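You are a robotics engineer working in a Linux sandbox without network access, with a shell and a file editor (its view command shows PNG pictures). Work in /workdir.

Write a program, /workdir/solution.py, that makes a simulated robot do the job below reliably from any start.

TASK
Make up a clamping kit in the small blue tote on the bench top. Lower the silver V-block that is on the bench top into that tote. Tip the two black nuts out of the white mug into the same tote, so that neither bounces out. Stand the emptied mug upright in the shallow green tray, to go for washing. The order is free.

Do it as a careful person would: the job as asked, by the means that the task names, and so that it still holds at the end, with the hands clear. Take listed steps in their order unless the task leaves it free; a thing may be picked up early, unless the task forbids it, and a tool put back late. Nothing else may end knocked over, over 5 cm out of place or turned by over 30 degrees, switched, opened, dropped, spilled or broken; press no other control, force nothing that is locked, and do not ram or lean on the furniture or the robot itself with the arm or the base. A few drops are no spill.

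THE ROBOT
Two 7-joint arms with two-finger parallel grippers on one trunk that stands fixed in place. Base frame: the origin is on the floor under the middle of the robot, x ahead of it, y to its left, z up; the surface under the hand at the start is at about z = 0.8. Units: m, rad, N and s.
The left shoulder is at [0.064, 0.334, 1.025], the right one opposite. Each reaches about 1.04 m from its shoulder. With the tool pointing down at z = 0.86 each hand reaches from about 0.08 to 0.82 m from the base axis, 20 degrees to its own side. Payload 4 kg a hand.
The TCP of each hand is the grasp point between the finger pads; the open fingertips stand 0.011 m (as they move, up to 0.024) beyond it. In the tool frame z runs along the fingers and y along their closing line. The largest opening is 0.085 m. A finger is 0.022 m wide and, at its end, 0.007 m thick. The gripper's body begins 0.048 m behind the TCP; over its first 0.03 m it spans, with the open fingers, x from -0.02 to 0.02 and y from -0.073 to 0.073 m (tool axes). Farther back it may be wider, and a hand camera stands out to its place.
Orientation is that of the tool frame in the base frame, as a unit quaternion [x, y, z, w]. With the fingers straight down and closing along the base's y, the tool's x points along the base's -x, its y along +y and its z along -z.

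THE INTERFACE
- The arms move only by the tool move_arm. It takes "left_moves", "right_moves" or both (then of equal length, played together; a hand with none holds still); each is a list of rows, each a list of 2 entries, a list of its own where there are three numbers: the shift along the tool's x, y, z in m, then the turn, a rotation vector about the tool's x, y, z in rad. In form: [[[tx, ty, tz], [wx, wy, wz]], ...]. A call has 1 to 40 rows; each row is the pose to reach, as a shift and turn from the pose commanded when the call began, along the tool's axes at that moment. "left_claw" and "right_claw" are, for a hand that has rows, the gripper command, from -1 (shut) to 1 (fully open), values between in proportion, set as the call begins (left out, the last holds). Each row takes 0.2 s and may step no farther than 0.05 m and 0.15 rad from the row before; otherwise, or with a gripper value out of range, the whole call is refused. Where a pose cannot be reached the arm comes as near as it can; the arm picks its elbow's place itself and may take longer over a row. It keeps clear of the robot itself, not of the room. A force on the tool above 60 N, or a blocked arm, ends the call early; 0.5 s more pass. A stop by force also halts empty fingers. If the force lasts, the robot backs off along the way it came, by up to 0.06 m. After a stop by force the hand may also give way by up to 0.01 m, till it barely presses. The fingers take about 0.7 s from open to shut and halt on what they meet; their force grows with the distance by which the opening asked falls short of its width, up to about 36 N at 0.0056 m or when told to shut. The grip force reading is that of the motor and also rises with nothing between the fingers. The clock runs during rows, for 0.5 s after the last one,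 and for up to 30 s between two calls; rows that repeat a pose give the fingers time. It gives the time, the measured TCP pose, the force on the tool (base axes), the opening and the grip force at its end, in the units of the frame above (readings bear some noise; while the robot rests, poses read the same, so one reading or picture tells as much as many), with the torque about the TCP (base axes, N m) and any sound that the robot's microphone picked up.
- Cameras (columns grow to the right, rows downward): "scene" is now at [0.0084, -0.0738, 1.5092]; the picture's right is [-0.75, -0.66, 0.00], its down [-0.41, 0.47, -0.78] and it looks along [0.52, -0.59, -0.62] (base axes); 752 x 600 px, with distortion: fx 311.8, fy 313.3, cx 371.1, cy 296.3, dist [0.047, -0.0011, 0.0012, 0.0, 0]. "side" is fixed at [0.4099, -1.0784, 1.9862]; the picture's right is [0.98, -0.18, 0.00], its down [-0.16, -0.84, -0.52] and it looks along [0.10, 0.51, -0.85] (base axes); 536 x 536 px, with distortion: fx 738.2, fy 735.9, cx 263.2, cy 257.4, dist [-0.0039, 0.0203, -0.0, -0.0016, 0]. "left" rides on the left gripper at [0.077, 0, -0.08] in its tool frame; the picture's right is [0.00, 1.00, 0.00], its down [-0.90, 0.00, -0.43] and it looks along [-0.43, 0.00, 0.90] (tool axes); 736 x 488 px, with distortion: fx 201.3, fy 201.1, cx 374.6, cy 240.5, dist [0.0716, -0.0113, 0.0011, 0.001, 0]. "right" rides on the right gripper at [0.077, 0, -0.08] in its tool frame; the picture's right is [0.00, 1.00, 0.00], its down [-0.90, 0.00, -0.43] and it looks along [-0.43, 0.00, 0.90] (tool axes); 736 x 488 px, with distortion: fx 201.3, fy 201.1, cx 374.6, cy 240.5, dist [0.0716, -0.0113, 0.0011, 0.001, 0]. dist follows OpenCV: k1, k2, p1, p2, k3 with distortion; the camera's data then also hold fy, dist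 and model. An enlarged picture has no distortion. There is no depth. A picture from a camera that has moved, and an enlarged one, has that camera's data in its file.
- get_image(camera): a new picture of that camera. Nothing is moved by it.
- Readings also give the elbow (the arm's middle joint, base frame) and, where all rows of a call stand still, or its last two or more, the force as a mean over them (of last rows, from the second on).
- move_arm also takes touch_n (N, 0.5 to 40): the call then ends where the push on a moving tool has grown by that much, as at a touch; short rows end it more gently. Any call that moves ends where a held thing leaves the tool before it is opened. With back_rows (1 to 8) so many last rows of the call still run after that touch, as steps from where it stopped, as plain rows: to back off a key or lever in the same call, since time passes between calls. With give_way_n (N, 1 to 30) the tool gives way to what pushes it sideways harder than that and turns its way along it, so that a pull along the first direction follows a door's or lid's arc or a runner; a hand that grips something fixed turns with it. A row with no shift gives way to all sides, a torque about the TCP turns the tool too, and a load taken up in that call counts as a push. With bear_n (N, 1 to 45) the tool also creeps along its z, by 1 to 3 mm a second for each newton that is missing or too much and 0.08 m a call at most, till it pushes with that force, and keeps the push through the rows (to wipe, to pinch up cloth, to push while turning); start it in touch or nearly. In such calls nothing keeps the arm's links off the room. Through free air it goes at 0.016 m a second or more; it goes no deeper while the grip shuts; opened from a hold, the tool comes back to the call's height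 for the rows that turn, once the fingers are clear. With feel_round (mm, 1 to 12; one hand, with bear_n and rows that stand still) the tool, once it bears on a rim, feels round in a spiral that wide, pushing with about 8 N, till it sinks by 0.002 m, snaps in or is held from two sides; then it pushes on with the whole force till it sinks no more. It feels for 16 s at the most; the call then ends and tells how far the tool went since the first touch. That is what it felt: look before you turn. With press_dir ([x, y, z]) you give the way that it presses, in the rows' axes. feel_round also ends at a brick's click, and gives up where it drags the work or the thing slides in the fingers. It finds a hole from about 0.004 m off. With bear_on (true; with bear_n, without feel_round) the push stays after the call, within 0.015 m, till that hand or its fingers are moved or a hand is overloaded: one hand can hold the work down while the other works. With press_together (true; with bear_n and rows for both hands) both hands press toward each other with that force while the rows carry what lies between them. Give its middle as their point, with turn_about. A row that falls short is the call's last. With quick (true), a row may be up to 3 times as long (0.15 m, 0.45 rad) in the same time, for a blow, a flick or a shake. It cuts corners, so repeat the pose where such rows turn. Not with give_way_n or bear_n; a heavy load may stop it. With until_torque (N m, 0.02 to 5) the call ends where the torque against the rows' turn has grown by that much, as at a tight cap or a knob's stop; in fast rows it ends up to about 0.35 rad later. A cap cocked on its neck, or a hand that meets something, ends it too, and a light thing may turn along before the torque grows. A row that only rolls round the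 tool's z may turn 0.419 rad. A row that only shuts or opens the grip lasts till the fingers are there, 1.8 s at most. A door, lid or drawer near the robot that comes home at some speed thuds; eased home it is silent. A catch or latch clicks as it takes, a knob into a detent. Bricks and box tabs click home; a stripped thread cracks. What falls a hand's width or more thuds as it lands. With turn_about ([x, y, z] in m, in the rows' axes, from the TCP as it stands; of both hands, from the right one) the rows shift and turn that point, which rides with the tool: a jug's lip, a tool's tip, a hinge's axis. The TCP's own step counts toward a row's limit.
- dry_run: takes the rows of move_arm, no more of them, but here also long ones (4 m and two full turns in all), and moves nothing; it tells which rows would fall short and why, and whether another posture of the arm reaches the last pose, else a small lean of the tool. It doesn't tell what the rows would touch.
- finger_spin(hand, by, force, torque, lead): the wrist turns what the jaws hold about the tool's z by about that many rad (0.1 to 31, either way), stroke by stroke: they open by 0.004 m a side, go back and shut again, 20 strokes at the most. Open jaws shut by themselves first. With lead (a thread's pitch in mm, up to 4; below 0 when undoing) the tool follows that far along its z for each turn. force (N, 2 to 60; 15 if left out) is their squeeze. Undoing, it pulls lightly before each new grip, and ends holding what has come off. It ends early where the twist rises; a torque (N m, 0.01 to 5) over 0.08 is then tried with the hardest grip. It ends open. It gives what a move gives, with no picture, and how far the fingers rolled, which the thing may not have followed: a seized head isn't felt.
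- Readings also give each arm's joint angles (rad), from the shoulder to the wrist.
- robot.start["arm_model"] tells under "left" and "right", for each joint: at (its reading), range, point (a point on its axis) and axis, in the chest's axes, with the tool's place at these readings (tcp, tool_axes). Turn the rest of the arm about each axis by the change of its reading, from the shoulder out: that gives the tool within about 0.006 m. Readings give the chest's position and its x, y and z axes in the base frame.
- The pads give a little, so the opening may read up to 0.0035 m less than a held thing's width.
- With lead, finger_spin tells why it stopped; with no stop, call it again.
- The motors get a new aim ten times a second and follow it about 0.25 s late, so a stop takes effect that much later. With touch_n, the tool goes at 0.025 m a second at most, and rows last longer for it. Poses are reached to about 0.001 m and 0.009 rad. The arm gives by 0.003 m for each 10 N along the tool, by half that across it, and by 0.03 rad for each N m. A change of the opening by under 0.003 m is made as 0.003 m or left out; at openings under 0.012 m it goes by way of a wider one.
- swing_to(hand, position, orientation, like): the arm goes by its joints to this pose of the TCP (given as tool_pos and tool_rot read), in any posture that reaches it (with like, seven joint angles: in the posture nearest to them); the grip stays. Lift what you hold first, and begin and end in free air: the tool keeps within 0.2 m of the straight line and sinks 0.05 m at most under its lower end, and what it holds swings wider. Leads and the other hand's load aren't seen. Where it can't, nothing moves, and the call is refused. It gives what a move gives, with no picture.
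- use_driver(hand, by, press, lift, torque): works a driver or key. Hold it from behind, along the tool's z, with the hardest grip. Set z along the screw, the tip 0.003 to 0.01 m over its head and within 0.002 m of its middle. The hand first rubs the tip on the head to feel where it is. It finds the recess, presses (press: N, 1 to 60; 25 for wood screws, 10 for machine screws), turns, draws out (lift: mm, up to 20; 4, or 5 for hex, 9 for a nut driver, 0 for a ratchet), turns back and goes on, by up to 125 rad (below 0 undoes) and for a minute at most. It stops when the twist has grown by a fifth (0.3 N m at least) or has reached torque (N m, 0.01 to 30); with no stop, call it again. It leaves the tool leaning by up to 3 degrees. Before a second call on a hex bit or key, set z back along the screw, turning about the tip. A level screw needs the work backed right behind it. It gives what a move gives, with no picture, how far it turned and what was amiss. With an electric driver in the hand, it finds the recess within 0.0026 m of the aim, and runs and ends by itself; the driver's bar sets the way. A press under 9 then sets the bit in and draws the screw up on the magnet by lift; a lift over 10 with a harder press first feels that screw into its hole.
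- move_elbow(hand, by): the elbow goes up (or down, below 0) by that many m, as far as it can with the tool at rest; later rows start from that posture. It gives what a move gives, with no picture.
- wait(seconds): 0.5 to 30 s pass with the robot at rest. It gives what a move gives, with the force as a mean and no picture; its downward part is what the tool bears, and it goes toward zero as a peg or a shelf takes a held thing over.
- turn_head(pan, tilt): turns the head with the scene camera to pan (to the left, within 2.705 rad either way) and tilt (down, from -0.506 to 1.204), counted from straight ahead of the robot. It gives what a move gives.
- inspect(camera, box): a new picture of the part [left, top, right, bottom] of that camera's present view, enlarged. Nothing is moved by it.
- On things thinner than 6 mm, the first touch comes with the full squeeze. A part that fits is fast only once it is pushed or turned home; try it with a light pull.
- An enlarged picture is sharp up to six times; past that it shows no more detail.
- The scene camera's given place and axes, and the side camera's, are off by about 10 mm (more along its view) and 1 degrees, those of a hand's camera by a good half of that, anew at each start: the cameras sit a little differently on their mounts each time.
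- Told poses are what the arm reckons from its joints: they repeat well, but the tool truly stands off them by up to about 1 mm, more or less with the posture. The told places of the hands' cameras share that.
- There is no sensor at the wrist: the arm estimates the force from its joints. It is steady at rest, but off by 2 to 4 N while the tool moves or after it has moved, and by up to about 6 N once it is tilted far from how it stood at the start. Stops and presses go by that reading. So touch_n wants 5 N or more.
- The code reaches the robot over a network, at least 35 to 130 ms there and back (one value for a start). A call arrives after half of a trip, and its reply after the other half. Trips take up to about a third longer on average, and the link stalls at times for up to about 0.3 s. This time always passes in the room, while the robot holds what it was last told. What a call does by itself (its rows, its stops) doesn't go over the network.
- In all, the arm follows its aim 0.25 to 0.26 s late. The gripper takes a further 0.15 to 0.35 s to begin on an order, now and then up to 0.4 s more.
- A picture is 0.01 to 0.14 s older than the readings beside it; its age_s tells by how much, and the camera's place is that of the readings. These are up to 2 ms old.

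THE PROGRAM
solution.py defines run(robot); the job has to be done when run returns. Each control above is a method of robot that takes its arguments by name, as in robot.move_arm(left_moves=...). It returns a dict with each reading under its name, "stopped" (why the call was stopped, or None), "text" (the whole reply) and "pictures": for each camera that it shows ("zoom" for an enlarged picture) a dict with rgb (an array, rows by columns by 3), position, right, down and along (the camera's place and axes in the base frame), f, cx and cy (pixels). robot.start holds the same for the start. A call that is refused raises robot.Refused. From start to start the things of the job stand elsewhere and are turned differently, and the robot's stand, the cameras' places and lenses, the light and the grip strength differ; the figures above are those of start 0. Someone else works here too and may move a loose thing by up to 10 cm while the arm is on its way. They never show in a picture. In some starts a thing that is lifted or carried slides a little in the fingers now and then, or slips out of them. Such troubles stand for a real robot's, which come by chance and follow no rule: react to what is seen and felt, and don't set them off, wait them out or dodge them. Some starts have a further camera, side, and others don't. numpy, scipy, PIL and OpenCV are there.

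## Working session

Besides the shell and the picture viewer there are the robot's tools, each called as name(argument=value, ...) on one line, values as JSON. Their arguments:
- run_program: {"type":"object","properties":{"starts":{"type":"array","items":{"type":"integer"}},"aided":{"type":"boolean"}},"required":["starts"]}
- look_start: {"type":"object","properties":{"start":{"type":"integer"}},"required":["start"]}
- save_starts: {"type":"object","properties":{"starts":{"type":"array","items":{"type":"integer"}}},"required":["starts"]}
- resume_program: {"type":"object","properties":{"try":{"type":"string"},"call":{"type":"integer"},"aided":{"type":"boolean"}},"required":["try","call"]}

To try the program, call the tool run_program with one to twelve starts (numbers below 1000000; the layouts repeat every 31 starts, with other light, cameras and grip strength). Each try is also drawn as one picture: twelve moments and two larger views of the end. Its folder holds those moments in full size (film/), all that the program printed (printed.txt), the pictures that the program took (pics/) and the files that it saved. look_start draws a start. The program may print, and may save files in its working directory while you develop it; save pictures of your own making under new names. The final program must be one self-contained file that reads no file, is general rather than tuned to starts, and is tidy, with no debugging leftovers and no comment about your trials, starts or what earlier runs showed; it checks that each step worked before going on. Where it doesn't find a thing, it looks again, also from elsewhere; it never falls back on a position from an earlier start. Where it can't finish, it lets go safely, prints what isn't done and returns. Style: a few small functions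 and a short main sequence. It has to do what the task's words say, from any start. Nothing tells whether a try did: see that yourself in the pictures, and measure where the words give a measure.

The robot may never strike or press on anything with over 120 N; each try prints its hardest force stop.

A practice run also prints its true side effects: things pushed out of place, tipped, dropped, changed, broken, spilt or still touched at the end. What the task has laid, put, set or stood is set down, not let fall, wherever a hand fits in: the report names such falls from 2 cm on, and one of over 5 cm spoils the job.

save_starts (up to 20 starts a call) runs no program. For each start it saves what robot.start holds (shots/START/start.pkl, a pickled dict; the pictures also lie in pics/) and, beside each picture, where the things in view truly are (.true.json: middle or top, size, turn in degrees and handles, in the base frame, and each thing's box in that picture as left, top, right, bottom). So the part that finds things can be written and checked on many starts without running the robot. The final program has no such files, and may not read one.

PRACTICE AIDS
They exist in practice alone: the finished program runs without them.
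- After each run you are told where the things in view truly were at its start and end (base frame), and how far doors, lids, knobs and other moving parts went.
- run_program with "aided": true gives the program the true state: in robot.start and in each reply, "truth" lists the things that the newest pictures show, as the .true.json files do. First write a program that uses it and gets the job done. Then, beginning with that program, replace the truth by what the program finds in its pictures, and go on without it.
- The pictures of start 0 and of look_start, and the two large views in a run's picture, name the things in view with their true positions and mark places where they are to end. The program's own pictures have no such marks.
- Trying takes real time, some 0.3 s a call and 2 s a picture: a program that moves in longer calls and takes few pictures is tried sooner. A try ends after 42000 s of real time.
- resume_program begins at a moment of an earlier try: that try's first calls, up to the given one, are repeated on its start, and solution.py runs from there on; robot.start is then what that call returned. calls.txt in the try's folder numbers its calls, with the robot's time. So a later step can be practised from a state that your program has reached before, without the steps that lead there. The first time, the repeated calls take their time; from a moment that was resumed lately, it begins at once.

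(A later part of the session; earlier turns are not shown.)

```bash
cd /workdir/dev; cat aided_main.py; cat rep.sh; cat showlog.py; cat mont.py; cat util.py
```

```text
import pickle
LOG=[];OUT=[];SEEN={}
NAMES=dict(block='vee block',tote='small parts tote',mug='mug',tray='finished parts tote')
def say(*a): OUT.append(' '.join(str(x) for x in a))
def pack(p): 
    q=dict(p);q['rgb']=cv2.imencode('.png',p['rgb'])[1];return q
def note(arm,tag):
    r=arm.reading
    say(tag,'t',r['clock'],'w',r['right_width'],'ff',r['right_finger_force'],'F',r['right_ft_force'],'q',np.round(r['right_joint angles'],1),'ez %.2f'%r['right_elbow'][2],str(r['stopped'])[:70],[l for l in r['text'].split('\n') if l.startswith('heard')])
def shot(arm,world,tag,target=None,radius=0.1):
    if target is None: r=arm.robot.get_image(camera='right');p=r['pictures']['right']
    else:
        c=arm.robot.start['pictures']['right'];d=apply(inverse(arm.pose@CAMERA),np.array([target]))[0]
        u,v=c['cx']+c['f']*d[0]/d[2],c['cy']+c['f']*d[1]/d[2];h=max(41,c['f']*radius/d[2])
        box=[max(0,u-1.5*h),max(0,v-h),min(735,u+1.5*h),min(487,v+h)]
        r=arm.robot.inspect(camera='right',box=[int(b) for b in box]);p=r['pictures']['zoom']
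    LOG.append(dict(tag=tag,pic=pack(p),pose=arm.pose,truth=r.get('truth'),width=arm.width))
    tr=take(world,r)
    for t in tr:
        if t['name'] in ('vee block','mug') and t['centre'][2]>0.87: say('    held',tag,t['name'],(apply(inverse(arm.pose),np.array([t['centre']]))[0]*1e3).round(),t['tilt'])
        if t['name'] in NAMES.values():
            c=np.array(t.get('centre',t.get('top')))
            if t['name'] in SEEN and np.linalg.norm((c-SEEN[t['name']][0])[:2])>0.003 and (max(c[2],SEEN[t['name']][0][2])<0.87 or 'tote' in t['name']): say('   ~~',tag,t['name'],SEEN[t['name']],'->',c,t['yaw'],t.get('tilt'))
            SEEN[t['name']]=(c,t['yaw'],tag)
def take(world,r):
    tr=r.get('truth') or []
    if isinstance(tr,dict): tr=tr['things']
    for k,n in NAMES.items():
        for t in tr:
            if t['name']==n:
                c=np.array(t.get('centre',t.get('top')));a=rad(t['yaw'])
                if k=='mug': c=c-0.019*np.array([np.cos(a),np.sin(a),0])
                if c[2]<0.87 or k in('tote','tray'): world[k]=standing(c[0],c[1],a)
    return tr
def run(robot):
    arm=Arm(robot);world={}
    take(world,robot.start)
    try: job(arm,world)
    except Trouble as e: say('TROUBLE',e);note(arm,'trouble')
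    except Exception:
        import traceback;say(traceback.format_exc())
    finally:
        pickle.dump(LOG,open('log.pkl','wb'));open('out.txt','w').write('\n'.join(OUT)+'\n')
def view(arm,world,point,heading,slant,reach,lean=None):
    arm.approach(lookouts(point,heading,rad(slant),reach,arm.body,world,lean),world)
def moved(a,b): return max(np.abs(a[k]-b[k])[:3,3].max() for k in a)>0.004
def reach(arm,world,plan,tag,zoom=None,upright=None):
    for attempt in range(4):
        path=arm.approach(plan(),world,upright);old=dict(world);shot(arm,world,tag)
        if zoom: shot(arm,world,tag+'z',world[zoom][:3,3]+[0,0,SIZE[zoom][2]/2],0.1)
        if not moved(old,world): return path
def retry(arm,world,step,name):
    for attempt in range(4):
        try: return step(arm,world)
        except Trouble as e:
            say('RETRY',e);note(arm,'retry')
            if 'left the tool' not in str(e): raise
            shot(arm,world,'slipped');say('    ',[t for t in LOG[-1]['truth'] if t['name']==NAMES[name] or 'nut' in t['name']])
            arm.go([shift(z=0.05)@arm.pose]);arm.set_opening(OPEN);arm.go([HOME]);shot(arm,world,'refind')
            say('    ',[t for t in LOG[-1]['truth'] if t['name']==NAMES[name] or 'nut' in t['name']])
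def job(arm,world):
    arm.swing('left',PARKED,PARKED_JOINTS);arm.swing('right',HOME,HOME_JOINTS)
    shot(arm,world,'home')
    world['wall']=standing(0.92,0,0) if abs(yaw_of(world['mug'])+np.pi/2)<.3 else standing(1.0,0.1,np.pi/4)
    c=(world['tote'][:3,3]+world['tray'][:3,3])/2
    for p,off,dist,sl in ((world['tray'][:3,3]*.4+c*.6,1.2,0.40,8),(c,0,0.33,24),(world['tote'][:3,3]*.4+c*.6,-1.2,0.40,8)):
        view(arm,world,p,off,sl,dist);shot(arm,world,'survey')
    retry(arm,world,do_block,'block')
    retry(arm,world,do_mug,'mug')
    view(arm,world,world['tote'][:3,3],0,0,0.35);shot(arm,world,'final',world['tote'][:3,3]+[0,0,.05],0.13)
    say('DONE',[(t['name'],t['centre']) for t in LOG[-1]['truth'] if 'nut' in t['name']])
def do_block(arm,world):
    view(arm,world,world['block'][:3,3],0.3,10,0.3);shot(arm,world,'block',world['block'][:3,3]+[0,0,.02],0.1)
    arm.set_opening(BLOCK_OPENING)
    path=reach(arm,world,lambda:block_grasps(world),'preblock','block')
    arm.go(path[1:],step=0.02);note(arm,'at block')
    arm.set_opening(0);note(arm,'gripped');width=arm.width
    grip=inverse(arm.pose)@world.pop('block');arm.body=loaded_hand(width,'block',grip)
    arm.go(lift(world,arm.pose,arm.body),step=0.02);note(arm,'lifted');shot(arm,{},'heldblock')
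    path=reach(arm,world,lambda:block_lowerings(world,grip,width),'overtote');world.pop('block',None)
    say('   stop',arm.follow([*path[1:],shift(z=-0.008)@path[-1]],step=0.01,touch_n=7));note(arm,'touch');say('  dz',(arm.pose-path[-1])[:3,3].round(4))
    world['block']=arm.pose@grip
    arm.set_opening(width+0.012)
    arm.go(path[-2::-1],step=0.02);shot(arm,world,'placed');arm.set_opening(OPEN)
def do_mug(arm,world):
    view(arm,world,world['mug'][:3,3]+[0,0,0.05],-0.3,0,0.3);shot(arm,world,'mug',world['mug'][:3,3]+[0,0,.05],0.1)
    path=reach(arm,world,lambda:mug_grasps(world),'premug')
    arm.go(path[1:],step=0.02);note(arm,'at mug')
    arm.set_opening(0);note(arm,'gripped')
    grip=inverse(arm.pose)@world.pop('mug');arm.body=loaded_hand(0.078,'mug',grip);lean=np.arccos(-arm.pose[2,2])
    say('    grip',(apply(grip,np.array([[0.019,0,0.0475]]))[0]*1e3).round())
    arm.go(lift(world,arm.pose,arm.body),step=0.02);note(arm,'lifted');shot(arm,{},'heldmug')
    path=arm.approach(pourings(world,grip),world,grip);note(arm,'ready');shot(arm,{},'ready')
    for k,p in enumerate(path[1:]):
        arm.go([p],step=0.012,swing=0.05);note(arm,'tilt %d'%np.degrees(TILTS[k+1]))
    arm.go([*path[-2::-1],*arm.way_back],step=0.025);note(arm,'back');shot(arm,world,'poured')
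    view(arm,world,world['tray'][:3,3]+[0,0,0.06],0,50,0.33,lean);shot(arm,world,'seetray')
    path=reach(arm,world,lambda:mug_lowerings(world,grip),'overtray')
    say('   stop',arm.follow([*path[1:],shift(z=-0.008)@path[-1]],step=0.01,touch_n=7));note(arm,'touch');say('  dz',(arm.pose-path[-1])[:3,3].round(4))
    world['mug']=arm.pose@grip
    arm.set_opening(OPEN)
    arm.go([arm.pose@shift(z=-0.07),shift(z=0.08)@arm.pose@shift(z=-0.07)],step=0.02);shot(arm,world,'stood')
for d in "$@"; do echo "== $d"; grep -E "RETRY|TROUBLE|~~|held|dz|heard|Error|Refused|trouble|stop " $d/out.txt | sed -E 's/ t [0-9.]+ w.*ez/ ez/;s/stopped in row//;s/\(right hand\)//;s/; the commanded.*//;s/the force on the tool changed by as much as was asked/touch/' | grep -v '^ *~*\^' | cut -c1-150 | tr '\n' ';' | sed 's/  */ /g;s/held //g;s/vee block/B/g'; echo; done
import sys
from mont import *
def loadlog(d):
    L=pickle.load(open(f'{d}/log.pkl','rb'))
    for e in L: e['pic']['rgb']=cv2.imdecode(e['pic']['rgb'],1)
    return L
if __name__=='__main__':
    L=loadlog(sys.argv[1]);ims=[]
    for i,e in enumerate(L):
        if len(sys.argv)>2 and e['tag'] not in sys.argv[2].split(','): continue
        im=e['pic']['rgb'][...,::-1].copy();cv2.putText(im,f"{i} {e['tag']}",(10,30),0,1,(0,255,255),2);ims.append(im)
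    cv2.imwrite('m.png',mont(ims,4,490))
import sys
from util import *
def mont(ims,cols,w):
    out=[]
    h=max(int(i.shape[0]*w/i.shape[1]) for i in ims)
    for i in ims:
        r=cv2.resize(i,(w,int(i.shape[0]*w/i.shape[1])),interpolation=cv2.INTER_AREA if w<i.shape[1] else cv2.INTER_CUBIC)
        o=np.zeros((h,w,3),np.uint8);o[:r.shape[0]]=r;out.append(o)
    while len(out)%cols: out.append(np.zeros_like(out[0]))
    return np.vstack([np.hstack(out[i:i+cols]) for i in range(0,len(out),cols)])
if __name__=='__main__':
    cam=sys.argv[1];a,b=int(sys.argv[2]),int(sys.argv[3])
    ims=[]
    for s in range(a,b):
        d,T=load(s);im=d['pictures'][cam]['rgb'][...,::-1].copy()
        cv2.putText(im,str(s),(10,40),0,1.3,(0,255,255),3);ims.append(im)
    cv2.imwrite('m.png',mont(ims,4,480))
import pickle, json, glob, numpy as np, cv2
def load(s):
    d=pickle.load(open(f'/workdir/shots/{s}/start.pkl','rb'))
    T={}
    for f in glob.glob(f'/workdir/shots/{s}/pics/*.true.json'):
        for t in json.load(open(f))['things']:
            key=(t['name'],tuple(t.get('centre',t.get('top'))))
            T[key]=t
    return d,list(T.values())
def get(T,n):
    r=[t for t in T if t['name']==n]
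    return r[0] if r else None
def project(p,P):
    d=P-p['position'];z=d@p['along'];z=np.where(z>1e-3,z,np.nan);x=d@p['right']/z;y=d@p['down']/z
    if 'dist' in p:
        k1,k2,p1,p2,k3=p['dist'];r2=np.minimum(x*x+y*y,5);k=1+k1*r2+k2*r2*r2+k3*r2**3
        x,y=x*k+2*p1*x*y+p2*(r2+2*x*x),y*k+p1*(r2+2*y*y)+2*p2*x*y
    return np.stack([p['cx']+p['f']*x,p['cy']+p.get('fy',p['f'])*y],-1)
def top(p,z,x0=0.1,x1=1.3,y0=-1.3,y1=0.7,res=0.0025):
    X,Y=np.meshgrid(np.arange(x1,x0,-res),np.arange(y1,y0,-res),indexing='ij')
    uv=np.nan_to_num(project(p,np.dstack([X,Y,X*0+z])),nan=-9).astype(np.float32)
    return cv2.remap(p['rgb'],uv[...,0],uv[...,1],cv2.INTER_LINEAR)
def ray(p,u,v):
    K=np.array([[p['f'],0,p['cx']],[0,p.get('fy',p['f']),p['cy']],[0,0,1]])
    x,y=cv2.undistortPoints(np.array([[[u,v]]],float),K,p.get('dist',np.zeros(5)))[0,0]
    d=p['along']+x*p['right']+y*p['down'];return p['position'],d/np.linalg.norm(d)
def tri(rs):
    A=sum(np.eye(3)-np.outer(d,d) for o,d in rs);b=sum((np.eye(3)-np.outer(d,d))@o for o,d in rs);return np.linalg.solve(A,b)
```

```bash
cd /workdir/dev; for f in v0.py v1.py v3.py v4.py v5.py v6.py v7.py t2.py t6.py; do echo "#### $f"; cat $f; done; ls ../runs; cat ../runs/014_start37/out.txt | cut -c1-220 | head -60
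```

```text
#### v0.py
import time,sys,glob
from showlog import *
exec(open('parts/10_head.py').read()+open('parts/20_see.py').read()+open('parts/30_plan.py').read())
np.set_printoptions(precision=1,suppress=True,linewidth=200)
NAMES=dict(block='vee block',tote='small parts tote',mug='mug',tray='finished parts tote')
def truth(e,w=None):
    w={} if w is None else w;tr=e['truth'] or []
    if isinstance(tr,dict): tr=tr['things']
    for k,n in NAMES.items():
        for t in tr:
            if t['name']==n:
                c=np.array(t.get('centre',t.get('top')));a=rad(t['yaw'])
                if k=='mug': c=c-0.019*np.array([np.cos(a),np.sin(a),0])
                if c[2]<0.87 or k in('tote','tray'): w[k]=standing(c[0],c[1],a,BENCH+(0.005 if (k=='block' and c[2]>.823) or (k=='mug' and c[2]>.85) else 0))
                else: w.pop(k,None)
    return w
def mk(e,eye,body=None): 
    v=View(e['pic']);b=hand_balls(e['width']) if body is None else body;v.hide(apply(eye.relative(v,e['pose']),b[:,:3]),b[:,3]+.002);return v
def err(k,a,b):
    d=(a-b)[:2,3]*1e3;y=np.degrees(wrap(2*(yaw_of(a)-yaw_of(b)))/2)
    return f'{k}({d[0]:.1f},{d[1]:.1f}'+(')' if k=='mug' else f',{y:.1f})')
RUNS=sorted(d for d in glob.glob('../runs/009_*')+glob.glob('../runs/013_*')+glob.glob('../runs/014_*') if glob.glob(d+'/log.pkl'))
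def draw(eye,v,w,reach=0.003):
    im=v.lens['rgb'].copy();h=np.isnan(v.colours[...,0]);im[h]//=2;im[h,0]+=40
    for k,p in w.items():
        seen,found,rays=eye.trace(v,k,p,reach)
        for q,s,f in zip(pixels(v.lens,apply(eye.relative(v,p),SHAPES[k].outline[:,:3])),seen,found):
            if abs(q).max()<2000: cv2.circle(im,tuple(int(t) for t in q*8),10,(255,255,0) if f else (255,0,0) if s else (0,255,255),-1,cv2.LINE_AA,3)
    return im[...,::-1]
MOUNTS=pickle.load(open('mounts.pkl','rb'))
#### v1.py
from v0 import *
for d in RUNS[int(sys.argv[1])::2]:
    L=loadlog(d);t0=time.time();T={}
    for e in L[:4]: truth(e,T)
    eye=Eye();V=[mk(e,eye) for e in L[:4]];w={};o=d[8:].replace('_start','/')
    mid=np.array([0.7,-0.35,BENCH])
    for k in('tote','tray','mug','wall'):
        s,w[k]=eye.scan(V if k!='mug' else V[:1],k,mid,0.65);o+=f' {k[:2]}{s:.2f}'
    w=eye.fit(V,w,(0.02,0.012,0.008,0.005,0.003),calibrate=True)
    V=[mk(e,eye) for e in L[:4]]
    s,w['block']=eye.scan(V,'block',w['mug'][:3,3],0.5);o+=f' bl{s:.2f}'
    s,h=eye.scan(V,'handle',w['mug'][:3,3],0);o+=f' ha{s:.2f}/{np.degrees(wrap(yaw_of(h)-yaw_of(T["mug"]))):.0f}'
    o+=' '+' '.join(err(k,w[k],T[k]) for k in('tote','tray','mug','block'))+' wall %.3f %.1f'%(w['wall'][:3,3]@w['wall'][:3,0],np.degrees(yaw_of(w['wall'])))+f' dm{(to_vector(eye.mount)-MOUNTS[d])*1e3}'+' t%.0f\n     '%(time.time()-t0)
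    done=set()
    for e in L[4:]:
        truth(e,T)
        k={'block':'block','preblockz':'block','mug':'mug','premug':'mug'}.get(e['tag'])
        if k and e['tag'] not in done:
            done.add(e['tag']);v=mk(e,eye);s,p=eye.scan([v],k,T[k][:3,3],.12);p=eye.fit([v],{k:p},(0.004,0.002))[k]
            o+=f" {e['tag']} {s:.2f} {err(k,p,T[k])[len(k):]} {'%.2f/%.2f'%eye.support(v,k,p)[::-1]}"
    print(o,flush=True)
#### v3.py
from v0 import *
import scipy.sparse as sp
E=[];M=[];names=['tote','tray','mug','block']
def res1(m,ed,sh=np.zeros(16)):
    o=[]
    for _,told,k,p,rows,rays in ed:
        g=sh[4*names.index(k):][:4];rows=rows.copy();rows[:,2]+=g[2];rows[:,:3]+=rows[:,3:]*((rows[:,3:5]**2@g[:2]) if k!='mug' else g[0]+0*rows[:,0])[:,None]
        o.append(misses(SHAPES[k]._replace(radius=SHAPES[k].radius+(g[3] if k=='mug' else 0)),rows,rays,inverse(p)@told@from_vector(m)))
    return np.concatenate(o)
for r,d in enumerate(RUNS):
    L=loadlog(d);T={};eye=Eye();m=MOUNTS[d];use=[]
    for e in L:
        truth(e,T)
        if e['tag'] in('home','survey','block','preblock','preblockz','mug','premug','final','placed'): use.append((e,dict(T)))
    for reach in(.012,.006,.004,.003):
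        ed=[];eye.mount=from_vector(m)
        for (e,T),k in itertools.product(use,names):
            if k not in T or k=='block' and (reach>.007 or e['pic']['f']<300): continue
            seen,f,rays=eye.trace(mk(e,eye),k,T[k],reach if k!='block' else .0025);ed.append((r,mk(e,eye).told,k,T[k],SHAPES[k].outline[f],rays[f]))
        m=least_squares(res1,m,args=(ed,),loss='cauchy',f_scale=reach/4,x_scale=.01).x
    E.append(ed);M.append(m)
n=[len(res1(m,ed)) for m,ed in zip(M,E)];S=sp.lil_matrix((sum(n),16+6*len(n)));S[:,:16]=1;a=0
for i,c in enumerate(n): S[a:a+c,16+6*i:22+6*i]=1;a+=c
f=lambda x:np.concatenate([res1(x[16+6*i:22+6*i],ed,x[:16]) for i,ed in enumerate(E)])
x=least_squares(f,np.r_[np.zeros(16),np.ravel(M)],jac_sparsity=S,loss='cauchy',f_scale=.0007,x_scale=.01,max_nfev=25).x
np.set_printoptions(precision=2);print(x[:16].reshape(4,4)*1e3);print(np.median(abs(f(x)))*1e3);np.set_printoptions(precision=1)
for d,m,ed in zip(RUNS,x[16:].reshape(-1,6),E): print(d[8:],m*1e3,'%.2f'%(np.median(abs(res1(m,ed,x[:16])))*1e3))
pickle.dump(dict(zip(RUNS,x[16:].reshape(-1,6))),open('mounts.pkl','wb'))
#### v4.py
from v0 import *
def lens(r,l):
    xy=r[:,:2]/r[:,2:];r2=(xy**2).sum(1,keepdims=True)
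    return np.c_[xy*(1+l[0]+l[1]*r2)+l[2:4],np.ones(len(r))]
for d in RUNS[int(sys.argv[1])::2]:
    L=loadlog(d);T={};eye=Eye();use=[]
    m=np.r_[MOUNTS[d],0,0,0,0]
    for e in L:
        truth(e,T)
        if e['tag'] in('home','survey','block','preblock','preblockz','mug','premug','final','placed'): use.append((e,dict(T)))
    for reach in(.012,.006):
        ed=[];eye.mount=from_vector(m[:6])
        for e,T in use:
            v=mk(e,eye)
            for k in T:
                if k=='block' and e['pic']['f']<300: continue
                s,f,r=eye.trace(v,k,T[k],reach if k!='block' else .003);ed.append((k,inverse(T[k])@v.told,SHAPES[k].outline[f],r[f],e['tag']))
    g=lambda m:np.concatenate([misses(SHAPES[k],ro,lens(ra,m[6:]),c@from_vector(m[:6])) for k,c,ro,ra,_ in ed])
    o=d[8:]
    for n in(6,7,8,10):
        x=least_squares(lambda x:g(np.r_[x,np.zeros(10-n)]),m[:n],loss='cauchy',f_scale=.001,x_scale=.01).x
        o+=' | %.2f %.2f '%tuple(np.percentile(abs(g(np.r_[x,np.zeros(10-n)])),[50,80])*1e3)+str(x[[2,*range(6,n)]]*1e3)
    print(o,flush=True)
#### v5.py
from v0 import *
import t2
L=loadlog(RUNS[0]);pic=dict(L[0]['pic']);body=hand_balls(OPEN)
eye=Eye();V0=eye.view(pic,body)
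def rows_seen(cam,k,p):
    sh=SHAPES[k];rel=inverse(cam)@p;pts=apply(rel,sh.outline[:,:3])
    ok=np.isfinite(V0.sample(pts[None])[0]).all(1)&(pts[:,2]>0.03)
    if k in BINS: ok&=((inverse(rel)[:3,3]-sh.outline[:,:3])*sh.outline[:,3:]).sum(1)<0
    if k=='wall': ok&=(np.arange(len(ok))%2==0)&(inverse(rel)[0,3]<-0.25)
    return sh.outline[ok],pts[ok]
def quality(w,poses,names):
    rng=np.random.default_rng(0);J=[];N=[]
    for tool in poses:
        cam=tool@CAMERA;noise=rng.normal(size=(6,200))*np.array([.0005]*3+[.001]*3)[:,None]
        for a,k in enumerate(names):
            ro,ra=rows_seen(cam,k,w[k])
            if not len(ro): continue
            f=lambda x:misses(SHAPES[k],ro,ra,inverse(w[k]@standing(*x[:3],0))@cam@from_vector(x[3:]))
            j=np.array([(f(e*1e-5)-f(e*0))/1e-5 for e in np.eye(9)]).T
            full=np.zeros((len(j),6+3*len(names)));full[:,:6]=j[:,3:];full[:,6+3*a:9+3*a]=j[:,:3];J.append(full)
            px=ra[:,2:]/200*.25;N.append(j[:,3:]@noise+px*(ro[:,3:5]@rng.normal(size=(2,200))+rng.normal(size=(1,200))+rng.normal(size=(len(j),200))))
    J=np.vstack(J);N=np.vstack(N);P=np.diag(np.r_[.15,.15,.05,.08,.08,.08,[.03,.03,.002]*len(names)])
    X=np.linalg.solve(J.T@J+P@P,J.T@N);out=[]
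    for lean,pt in((69,[.043,0,.06]),(10,[0,0,.10])):
        tool=pointing(0,0,0,0,rad(lean));P0=apply(tool,np.array([pt]))[0];cam=tool@CAMERA;r=apply(inverse(cam),P0[None])[0];e=[]
        for x in X[:6].T:
            c=cam@from_vector(x);d=c[:3,:3]@r;e.append((c[:3,3]+d*(P0[2]-c[2,3])/d[2]-P0)[:2])
        out+=list(np.std(e,0)*1e3)
    return out+[np.hypot(X[6+3*a].std(),X[7+3*a].std())*1e3 for a in(0,1)]
def designs(w):
    mug=w['mug'][:3,3]+[0,0,.09];c=(w['tote'][:3,3]+w['tray'][:3,3])/2;m=(mug+c)/2
    lo=lambda p,h,s,r:next(lookouts(p,h,rad(s),r,body,{k:v for k,v in w.items() if k!='wall'}))[0]
    H=pointing(0.40,-0.40,1.17,0,rad(32));H2=pointing(0.38,-0.38,1.17,0,rad(42))
    return dict(old=[H,lo(w['tray'][:3,3]*.4+c*.6,1.2,8,.4),lo(c,0,24,.33),lo(w['tote'][:3,3]*.4+c*.6,-1.2,8,.4)],
      mug3=[H2,lo(mug,1.0,15,.36),lo(mug,0,10,.2),lo(mug,-1.0,15,.36)],
      mug3w=[H2,lo(mug,1.4,8,.36),lo(mug,0,10,.2),lo(mug,-1.4,8,.36)],
      mug3s=[H2,lo(mug,1.2,30,.33),lo(mug,0,0,.2),lo(mug,-1.2,30,.33)],
      mug5=[H2,lo(mug,1.3,20,.36),lo(mug,.5,35,.18),lo(mug,-.5,0,.2),lo(mug,-1.3,20,.36)],
      bins=[H2,lo(w['tray'][:3,3],-.8,0,.36),lo(mug,0,10,.2),lo(w['tote'][:3,3],.8,0,.36)],
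      bins5=[H2,lo(w['tray'][:3,3],-.8,0,.36),lo(mug,1.2,20,.22),lo(mug,-1.2,20,.22),lo(w['tote'][:3,3],.8,0,.36)])
R={}
for s in range(31):
    w=t2.world_of(load(s)[1]);w['wall']=w['wall']@shift(0,-.35 if abs(yaw_of(w['wall']))<.1 else 0,0)
    for n,p in designs(w).items():
        for names in(['tote','tray','mug'],['tote','tray','mug','wall']): R.setdefault((n,len(names)),[]).append(quality(w,p,names))
for k,v in R.items(): print(k,np.mean(v,0),np.max(v,0))
#### v6.py
from v0 import *
for d in RUNS:
    L=loadlog(d);T={};eye=Eye();eye.mount=from_vector(MOUNTS[d]);o=d[8:]+': ';done=set()
    for e in L:
        truth(e,T);v=View(e['pic'])
        if e['tag'] in done: continue
        if e['tag'] in('heldmug','poured','overtray'):
            tr=e['truth'];tr=tr['things'] if isinstance(tr,dict) else tr;t=[t for t in tr if t['name']=='mug']
            if not t or t[0]['centre'][2]<.87: continue
            t=t[0];tool=e['pose']
            if e['tag']=='heldmug':
                a=rad(t['yaw']);c=np.array(t['centre'])-0.02*np.array([np.cos(a),np.sin(a),0]);grip=inverse(tool)@standing(c[0],c[1],a,c[2]-.0475)
            g=eye.held_mug(v,tool,grip);p=tool@g
            o+=f"| {'KEPT ' if g is grip else ''}{np.degrees(np.arccos(p[2,2].clip(-1,1))):.0f}/{t['tilt']} d{np.linalg.norm(apply(p,np.array([[.02,0,.0475]]))[0]-t['centre'])*1e3:.0f} {'nuts' if eye.sees_nuts(v,p) else 'empty'}"
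        if e['tag']=='final': o+=f" count {eye.count_nuts(v,T['tote'],T['block'])}"
        done.add(e['tag'])
    print(o,flush=True)
#### v7.py
from v0 import *
for d in RUNS[::2]:
    L=loadlog(d);T={};eye=Eye();eye.mount=from_vector(MOUNTS[d]);o=[[],[],[]]
    for e in L[:12]:
        truth(e,T)
        if e['tag'] in('home','survey','mug','block','preblock') and 'block' in T:
            v=mk(e,eye);cam=v.told;mid=cam[:3,3]+cam[:3,2]*(BENCH-cam[2,3])/cam[2,2]
            w=mk(e,eye);c=pixels(w.lens,apply(eye.relative(w,T['block']),np.array([[0,0,.03]])))[0];dist=np.linalg.norm(cam[:3,3]-T['block'][:3,3])
            if abs(c).max()<3000: cv2.circle(w.colours,(int(c[0]),int(c[1])),int(w.lens['f']*.05/dist),[np.nan]*4,-1)
            for i,k in enumerate(('block',"tumbled block",'mug')):
                if k=='mug':
                    w=v;c=pixels(w.lens,apply(eye.relative(w,T['mug']),np.array([[0,0,.09]])))[0];dist=np.linalg.norm(cam[:3,3]-T['mug'][:3,3]-[0,0,.09])
                    if abs(c).max()<3000: cv2.circle(w.colours,(int(c[0]),int(c[1])),int(w.lens['f']*.07/dist),[np.nan]*4,-1)
                s,p=eye.scan([w],k,mid,.35)[0];p,_,b=eye.refit(w,k,p);o[i].append((round(b,2),round(s,2),e['tag'],(p[:2,3]*100).round()))
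    print(d[8:],*[max(x,key=lambda t:t[0]) for x in o])
#### t2.py
import time,sys
from util import *
exec(open('parts/10_head.py').read()+open('parts/30_plan.py').read())
np.set_printoptions(precision=3,suppress=True)
def world_of(T):
    w={}
    for k,n in dict(block='vee block',tote='small parts tote',mug='mug',tray='finished parts tote').items():
        t=get(T,n);c=t.get('centre',t.get('top'));w[k]=standing(c[0],c[1],rad(t['yaw']))
    a=yaw_of(w['mug'])
    t=get(T,'mug');h=np.array(t['handles'][0]);
    w['mug']=standing(*(h[:2]-0.0715*np.array([np.cos(a),np.sin(a)])),a)
    w['wall']=standing(0.92,0,0) if abs(a+np.pi/2)<.1 else standing(1.0,0.1,np.pi/4)
    return w
if __name__=='__main__':
  for s in range(31):
    d,T=load(s);w=world_of(T);t0=time.time()
    deg=lambda p:(round(np.degrees(wrap(yaw_of(p)-bearing(p)))),round(np.degrees(np.arccos(-p[2,2]))),round(np.degrees(np.arcsin(p[2,1]))))
    g=next(block_grasps(w),None)
    if g is None: print(s,'no grasp');continue
    grip=inverse(g[-1])@w['block']
    p=next(block_lowerings(w,grip,0.05),None)
    if p is None: print(s,'no place',deg(g[-1]));continue
    o=f"{s:2d} pick{deg(g[-1])} c{clearance(g,hand_balls(.066),others(w,'block')).min()*1e3:.0f} s{strain(g).max():.1f}|put{deg(p[-1])} c{clearance(p,loaded_hand(.056,'block',grip),others(w,'block')).min()*1e3:.0f} s{strain(p).max():.1f} {((inverse(w['tote'])@p[-1]@grip)[:2,3]*1e3).round()}"
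    w['block']=p[-1]@grip
    g=next(mug_grasps(w));grip=inverse(g[-1])@w['mug']
    o+=f"|mug{deg(g[-1])[:2]} c{clearance(g,hand_balls(OPEN),{**others(w,'mug'),'handle':w['mug']}).min()*1e3:.0f} s{strain(g).max():.1f}"
    p=next(pourings(w,grip));m=p[3]@grip
    o+=f"|pour az{np.degrees(wrap(np.arctan2(p[-1,1,2],p[-1,0,2])-bearing(p[-1]))):.0f} z{apply(m,thing_balls('mug')[5:96:6,:3])[:,2].min()-.008:.3f} c{clearance(p,loaded_hand(.078,'mug',grip),others(w,'mug')).min()*1e3:.0f} s{strain(p).max():.1f}"
    p=next(mug_lowerings(w,grip))
    o+=f"|tray{deg(p[-1])[:2]} c{clearance(p,loaded_hand(OPEN,'mug',grip),others(w,'mug')).min()*1e3:.0f} s{strain(p).max():.1f} t{time.time()-t0:.0f}"
    print(o.replace(', ',','))
#### t6.py
import time,sys
from t2 import *
exec(open('parts/40_arm.py').read())
class Sim(Arm):
    def can_follow(s,k,p): return True
    def follow(s,keys,**o):
        s.e=s.ease(keys);s.reading=dict(s.reading);s.reading['right_joint angles']=s.last
        s.reading['right_tool_pos']=keys[-1][:3,3];s.reading['right_tool_rot']=Rotation.from_matrix(keys[-1][:3,:3]).as_quat()
        s.n=len(keys)
class Rb: pass
def counted(g,c):
    for p in g:
        c[0]+=1;yield p
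for s in eval(sys.argv[1]):
    d,T=load(s);w=world_of(T);t0=time.time();r=Rb();r.start=d;a=Sim(r)
    a.reading=dict(d);a.reading['right_joint angles']=[-0.073, -0.316, 0.19, 1.859, -0.091, 1.054, 0.29];a.reading['right_tool_pos']=HOME[:3,3];a.reading['right_tool_rot']=Rotation.from_matrix(HOME[:3,:3]).as_quat()
    o=f'{s:2d}'
    def do(tag,g,up=None):
        global o
        c=[0];p=a.approach(counted(g,c),w,up);e=a.e;n=a.n;a.go(p[1:]);q=a.last
        o+=f'|{tag} #{c[0]}{"v" if n>1 else ""} e{min(e,a.e):.2f} l{np.degrees(np.arccos(-p[-1,2,2])):.0f} s{strain(p).max():.1f} c{1e3*clearance(p,a.body,others(w,"mug" if tag=="mug" else "block" if tag=="pick" else 0)).min():.0f}';return p
    a.body=hand_balls(.066);g=do('pick',block_grasps(w));grip=inverse(g[-1])@w.pop('block');a.body=loaded_hand(.05,'block',grip);l=lift(w,a.pose,a.body);o+=f' slide{np.linalg.norm((l[0]-a.pose)[:2,3]):.2f} s{strain(l).max():.1f} c{1e3*clearance(l,a.body,w).min():.0f}';a.go(l)
    p=do('put',block_lowerings(w,grip,.05));w['block']=p[-1]@grip;a.go(p[-2::-1]);a.body=hand_balls(OPEN)
    a.go([HOME])
    g=do('mug',mug_grasps(w));grip=inverse(g[-1])@w.pop('mug');a.body=loaded_hand(.078,'mug',grip);a.go(lift(w,a.pose,a.body))
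    p=do('pour',pourings(w,grip),grip);a.go([*p[-2::-1],*a.way_back])
    do('tray',mug_lowerings(w,grip))
    print(o,'t%.0f'%(time.time()-t0),flush=True)
003_start0
004_start0
005_start0
006_start0
007_start0
007_start1
008_start1
008_start2
008_start3
008_start4
008_start5
008_start6
009_start1
009_start10
009_start11
009_start2
009_start3
009_start5
009_start6
009_start7
009_start8
009_start9
010_start9
011_start9
012_start9
013_start20
013_start22
013_start30
013_start37
013_start40
013_start56
014_start2
014_start23
014_start37
014_start56
at block t 36.1 w 0.0659 ff 0.0 F [-1.3, 0.3, 0.2] q [-0.2  1.2  0.4  0.6 -0.3  1.4 -0.2] ez 1.19 None []
gripped t 38.0 w 0.0 ff 17.6 F [-1.0, 0.3, 0.1] q [-0.2  1.2  0.4  0.6 -0.3  1.4 -0.2] ez 1.19 None []
lifted t 41.8 w 0.0 ff 17.9 F [-1.4, 0.7, -0.5] q [-0.2  1.   0.4  0.6 -0.3  1.6 -0.2] ez 1.25 None []
   ~~ heldblock vee block (array([ 0.747, -0.521,  0.82 ]), -124.0, 'preblockz') -> [ 0.793 -0.564  0.82 ] -124.0 0
   stop None
touch t 51.7 w 0.0 ff 12.3 F [-1.6, 2.2, 3.7] q [-0.5  0.6  0.3  1.8 -0.3  0.7  0.7] ez 1.37 None []
  dz [-0.0008  0.0001 -0.0072]
at mug t 66.5 w 0.0851 ff 0.0 F [-0.7, 1.5, 0.2] q [ 1.   1.3  1.   1.7  0.4  0.8 -2.1] ez 1.15 None []
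gripped t 68.6 w 0.0781 ff 21.8 F [-0.5, 1.5, 0.5] q [ 1.   1.3  1.   1.7  0.4  0.8 -2.1] ez 1.15 None []
    grip [ 7.  3. 22.]
lifted t 72.6 w 0.0781 ff 21.5 F [-1.1, 0.1, -3.8] q [ 1.   1.   1.1  1.7  0.5  0.9 -1.9] ez 1.24 None []
    held heldmug mug [ 7.  3. 22.] 0
ready t 93.2 w 0.0781 ff 21.6 F [0.7, 1.2, -4.0] q [-0.5  0.2  0.2  1.8  0.2  0.9  1.2] ez 1.43 None []
    held ready mug [ 7.  3. 23.] 80
tilt 90 t 94.7 w 0.0781 ff 21.7 F [-0.8, 0.0, -2.3] q [-0.3  0.3  0.3  1.8  0.4  0.9  1. ] ez 1.42 None []
tilt 98 t 95.9 w 0.0781 ff 21.8 F [0.4, 0.8, -3.1] q [-0.2  0.4  0.3  1.8  0.5  1.   0.8] ez 1.41 None []
tilt 106 t 97.0 w 0.0781 ff 21.7 F [-1.7, -1.0, -0.8] q [-0.1  0.5  0.3  1.8  0.6  1.1  0.7] ez 1.39 None ['heard: thud, thud']
tilt 114 t 98.2 w 0.0781 ff 21.5 F [-1.9, -0.4, 0.2] q [-0.   0.6  0.3  1.7  0.7  1.2  0.6] ez 1.37 None []
tilt 122 t 99.4 w 0.0781 ff 21.3 F [-0.6, -0.6, 0.5] q [0.  0.7 0.3 1.7 0.7 1.3 0.6] ez 1.35 None []
tilt 130 t 100.7 w 0.0781 ff 21.8 F [-1.5, 0.4, -0.7] q [0.1 0.8 0.4 1.7 0.7 1.3 0.6] ez 1.32 None []
back t 107.8 w 0.0781 ff 21.1 F [-1.8, 0.6, -2.0] q [ 1.   1.   1.1  1.7  0.4  0.9 -1.9] ez 1.23 None []
   ~~ poured small parts tote (array([ 0.405, -0.634,  0.85 ]), 42.0, 'ready') -> [ 0.408 -0.63   0.85 ] 41.0 0
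    held poured mug [ 6.  3. 22.] 0
    held seetray mug [ 6.  4. 23.] 0
    held overtray mug [ 6.  3. 21.] 0
   stop stopped in row 15 (right hand): the force on the tool changed by as much as was asked; the commanded pose now lies on the row's line, as far along as the tool got
touch t 128.8 w 0.0781 ff 21.7 F [-2.7, -0.1, -1.7] q [ 0.9  1.4  1.   1.3  0.5  0.4 -1.8] ez 1.10 stopped in row 15 (right hand): the force on the tool changed by as mu []
  dz [0.     0.0006 0.0006]
DONE [('tee nut', [0.433, -0.561, 0.814]), ('flange nut', [0.434, -0.659, 0.817])]
```

View /workdir/start0/pics/000_side.png

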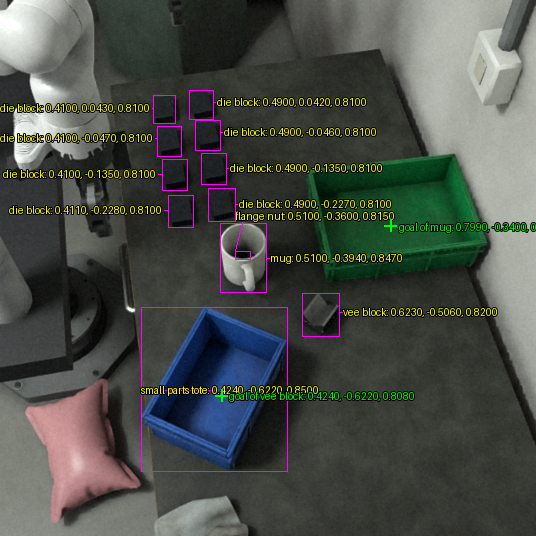

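View /workdir/start0/pics/000_scene.png

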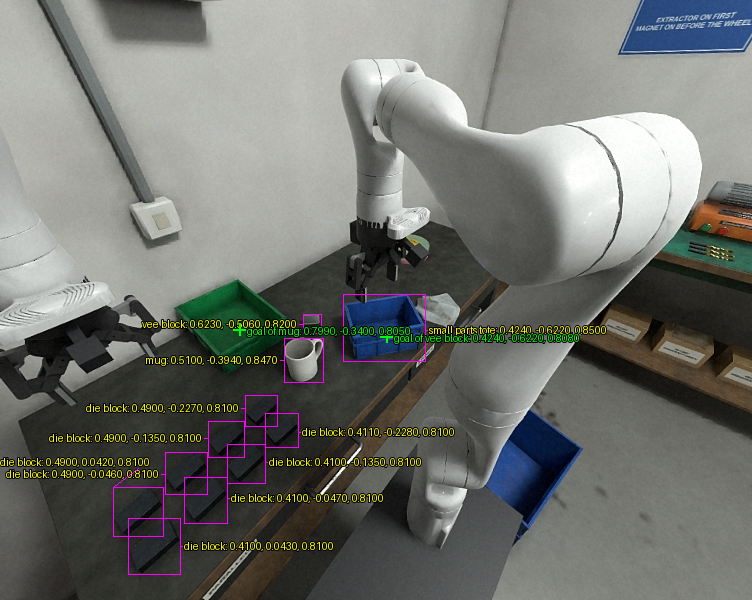

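```bash
cd /workdir/runs; grep -A4 -H "RETRY" */out.txt | cut -c1-330 | grep -v "^--" | head -50; echo; grep -H "~~" */out.txt | cut -c1-170 | head -40; ls 014_start37; ls 014_start37/pics | wc -l; head -30 014_start37/calls.txt | cut -c1-150
```

```text
009_start10/out.txt:RETRY the arm stopped: stopped in row 7 (right hand): the held thing left the tool; the commanded pose is now the measured one
009_start10/out.txt-retry t 66.9 w 0.0644 ff 2.2 F [1.3, 2.5, -0.4] q [ 0.6  0.4  0.2  2.2  1.1  1.1 -2.4] ez 1.42 stopped in row 7 (right hand): the held thing left the tool; the comma []
009_start10/out.txt-     [{'name': 'mug', 'centre': [0.459, -0.444, 0.849], 'size': [0.116, 0.078, 0.095], 'yaw': -82.0, 'tilt': 3, 'foot_top_z': [0.799, 0.899], 'handles': [[0.466, -0.497, 0.856]]}, {'name': 'tee nut', 'centre': [0.448, -0.433, 0.817], 'size': [0.028, 0.025, 0.018], 'yaw': -91.0, 'tilt': 3, 'foot_top_z': [0.807
009_start10/out.txt-   ~~ refind mug (array([ 0.459, -0.444,  0.849]), -82.0, 'slipped') -> [ 0.463 -0.443  0.847] -78.0 0
009_start10/out.txt-     [{'name': 'mug', 'centre': [0.463, -0.443, 0.847], 'size': [0.116, 0.078, 0.095], 'yaw': -78.0, 'tilt': 0, 'foot_top_z': [0.8, 0.895], 'handles': [[0.474, -0.495, 0.855]]}, {'name': 'tee nut', 'centre': [0.449, -0.434, 0.816], 'size': [0.028, 0.025, 0.018], 'yaw': -87.0, 'tilt': 0, 'foot_top_z': [0.807, 
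009_start5/out.txt:RETRY the arm stopped: stopped in row 7 (right hand): the held thing left the tool; the commanded pose is now the measured one
009_start5/out.txt-retry t 70.7 w 0.0392 ff 1.8 F [1.2, 0.2, 5.6] q [ 0.7  0.4  0.2  2.2  1.1  1.1 -2.5] ez 1.42 stopped in row 7 (right hand): the held thing left the tool; the comma []
009_start5/out.txt-   ~~ slipped mug (array([ 0.46 , -0.397,  0.847]), -90.0, 'premug') -> [ 0.461 -0.391  0.847] -84.0 0
009_start5/out.txt-     [{'name': 'mug', 'centre': [0.461, -0.391, 0.847], 'size': [0.116, 0.078, 0.095], 'yaw': -84.0, 'tilt': 0, 'foot_top_z': [0.8, 0.895], 'handles': [[0.467, -0.444, 0.855]]}, {'name': 'tee nut', 'centre': [0.46, -0.381, 0.816], 'size': [0.028, 0.025, 0.018], 'yaw': -84.0, 'tilt': 0, 'foot_top_z': [0.807, 0.
009_start5/out.txt-     [{'name': 'mug', 'centre': [0.461, -0.391, 0.847], 'size': [0.116, 0.078, 0.095], 'yaw': -84.0, 'tilt': 0, 'foot_top_z': [0.8, 0.895], 'handles': [[0.467, -0.444, 0.855]]}, {'name': 'tee nut', 'centre': [0.46, -0.381, 0.816], 'size': [0.028, 0.025, 0.018], 'yaw': -84.0, 'tilt': 0, 'foot_top_z': [0.807, 0.
009_start8/out.txt:RETRY the arm stopped: stopped in row 4 (right hand): the held thing left the tool; the commanded pose is now the measured one
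009_start8/out.txt-retry t 40.8 w 0.0 ff 32.2 F [-0.3, 1.3, 0.5] q [-0.6  0.7  0.2  1.1 -0.1  1.2 -0.1] ez 1.34 stopped in row 4 (right hand): the held thing left the tool; the comma ['heard: thud']
009_start8/out.txt-     [{'name': 'vee block', 'centre': [0.603, -0.727, 0.82], 'size': [0.05, 0.044, 0.04], 'yaw': -20.0, 'tilt': 0, 'foot_top_z': [0.8, 0.84]}, {'name': 'tee nut', 'centre': [0.422, -0.486, 0.816], 'size': [0.028, 0.025, 0.018], 'yaw': -90.0, 'tilt': 0, 'foot_top_z': [0.807, 0.825]}, {'name': 'flange nut', 'cen
009_start8/out.txt-     [{'name': 'vee block', 'centre': [0.603, -0.727, 0.82], 'size': [0.05, 0.044, 0.04], 'yaw': -20.0, 'tilt': 0, 'foot_top_z': [0.8, 0.84]}, {'name': 'tee nut', 'centre': [0.422, -0.486, 0.816], 'size': [0.028, 0.025, 0.018], 'yaw': -90.0, 'tilt': 0, 'foot_top_z': [0.807, 0.825]}, {'name': 'flange nut', 'cen
009_start8/out.txt-at block t 57.5 w 0.066 ff 0.0 F [0.4, 0.2, 0.6] q [-0.5  1.1  0.3  0.8 -0.3  1.3  0.4] ez 1.22 None []
009_start9/out.txt:RETRY the arm stopped: stopped in row 10 (right hand): the arm was blocked; the commanded pose is now the measured one
009_start9/out.txt-retry t 41.7 w 0.0502 ff 40.2 F [1.7, -2.4, -6.5] q [-0.5  1.2 -0.   0.6 -0.2  0.9  0.3] ez 1.18 stopped in row 10 (right hand): the arm was blocked; the commanded pos []
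009_start9/out.txt-TROUBLE the arm stopped: stopped in row 10 (right hand): the arm was blocked; the commanded pose is now the measured one
009_start9/out.txt-trouble t 41.7 w 0.0502 ff 40.2 F [1.7, -2.4, -6.5] q [-0.5  1.2 -0.   0.6 -0.2  0.9  0.3] ez 1.18 stopped in row 10 (right hand): the arm was blocked; the commanded pos []
014_start2/out.txt:RETRY the arm stopped: stopped in row 10 (right hand): the held thing left the tool; the commanded pose is now the measured one
014_start2/out.txt-retry t 42.9 w 0.0 ff 15.3 F [-0.2, 1.3, 0.6] q [-0.5  0.9  0.2  1.1 -0.9  0.9  1.3] ez 1.29 stopped in row 10 (right hand): the held thing left the tool; the comm []
014_start2/out.txt-   ~~ slipped vee block (array([ 0.841, -0.632,  0.82 ]), -166.0, 'preblockz') -> [ 0.82  -0.594  0.82 ] 141.0 0
014_start2/out.txt-     [{'name': 'vee block', 'centre': [0.82, -0.594, 0.82], 'size': [0.05, 0.044, 0.04], 'yaw': 141.0, 'tilt': 0, 'foot_top_z': [0.8, 0.84]}, {'name': 'flange nut', 'centre': [0.621, -0.404, 0.815], 'size': [0.027, 0.027, 0.016], 'yaw': -90.0, 'tilt': 0, 'foot_top_z': [0.807, 0.823]}]
014_start2/out.txt-     [{'name': 'vee block', 'centre': [0.82, -0.594, 0.82], 'size': [0.05, 0.044, 0.04], 'yaw': 141.0, 'tilt': 0, 'foot_top_z': [0.8, 0.84]}, {'name': 'tee nut', 'centre': [0.621, -0.436, 0.816], 'size': [0.028, 0.025, 0.018], 'yaw': -90.0, 'tilt': 0, 'foot_top_z': [0.807, 0.825]}, {'name': 'flange nut', 'cent
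014_start23/out.txt:RETRY found no way that the arm can reach
014_start23/out.txt-retry t 79.6 w 0.0853 ff 0.1 F [-0.2, 1.1, 0.8] q [-1.9 -0.6 -1.   2.  -0.6  1.3  0.5] ez 1.37 None []
014_start23/out.txt-TROUBLE found no way that the arm can reach
014_start23/out.txt-trouble t 79.6 w 0.0853 ff 0.1 F [-0.2, 1.1, 0.8] q [-1.9 -0.6 -1.   2.  -0.6  1.3  0.5] ez 1.37 None []

009_start10/out.txt:   ~~ refind mug (array([ 0.459, -0.444,  0.849]), -82.0, 'slipped') -> [ 0.463 -0.443  0.847] -78.0 0
009_start5/out.txt:   ~~ slipped mug (array([ 0.46 , -0.397,  0.847]), -90.0, 'premug') -> [ 0.461 -0.391  0.847] -84.0 0
009_start6/out.txt:         ~~~^^^^^^^^^^^
009_start6/out.txt:    ~~~~~^^^^^^^^^^^^^^^^^^^^^^^^
009_start6/out.txt:                ~~~~^^^^^^^^^^^
009_start6/out.txt:    ~~~~~~^^^^^^^^^^^^^^^^^^^^^^^^^^^
009_start6/out.txt:                   ~~~~~~~~~~~~~~~~~~~^^^^^^^^^^^^^^^^^^^^^^^^^^^^^^^^^^^^^^^^
009_start6/out.txt:           ~~~~~~~~~~~~^^
013_start22/out.txt:   ~~ poured small parts tote (array([ 0.8  , -0.751,  0.85 ]), -158.0, 'ready') -> [ 0.8   -0.748  0.85 ] -159.0 0
013_start37/out.txt:   ~~ stood finished parts tote (array([ 0.791, -0.224,  0.84 ]), -69.0, 'overtray') -> [ 0.798 -0.222  0.805] -68.0 None
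014_start2/out.txt:   ~~ slipped vee block (array([ 0.841, -0.632,  0.82 ]), -166.0, 'preblockz') -> [ 0.82  -0.594  0.82 ] 141.0 0
014_start2/out.txt:   ~~ heldmug finished parts tote (array([ 0.789, -0.271,  0.84 ]), -84.0, 'premug') -> [ 0.791 -0.278  0.805] -83.0 None
014_start37/out.txt:   ~~ heldblock vee block (array([ 0.747, -0.521,  0.82 ]), -124.0, 'preblockz') -> [ 0.793 -0.564  0.82 ] -124.0 0
014_start37/out.txt:   ~~ poured small parts tote (array([ 0.405, -0.634,  0.85 ]), 42.0, 'ready') -> [ 0.408 -0.63   0.85 ] 41.0 0
calls.txt
film
film.png
log.pkl
out.txt
pics
printed.txt
solution.py
46
1 6.9 s swing_to
2 16.7 s swing_to
3 16.7 s get_image
4 16.8 s dry_run
5 19.4 s move_arm
6 19.5 s get_image
7 19.6 s dry_run
8 22.6 s move_arm
9 22.7 s get_image
10 22.8 s dry_run
11 25.7 s move_arm
12 25.8 s get_image
13 25.9 s dry_run
14 29.1 s move_arm
15 29.1 s inspect
16 30.7 s move_arm
17 31.3 s dry_run
18 33.3 s move_arm
19 33.4 s dry_run
20 33.4 s get_image
21 33.5 s inspect
22 36.1 s move_arm
23 38.0 s move_arm
24 41.8 s move_arm
25 41.8 s get_image
26 42.9 s dry_run
27 45.9 s move_arm
28 45.9 s dry_run
29 46.0 s get_image
30 51.7 s move_arm
```

```bash
cd /workdir/dev; python showlog.py ../runs/014_start37 preblock,overtote,premug,heldmug,ready,poured,seetray,overtray,stood,final,placed,home
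```

```text
(no output)
```

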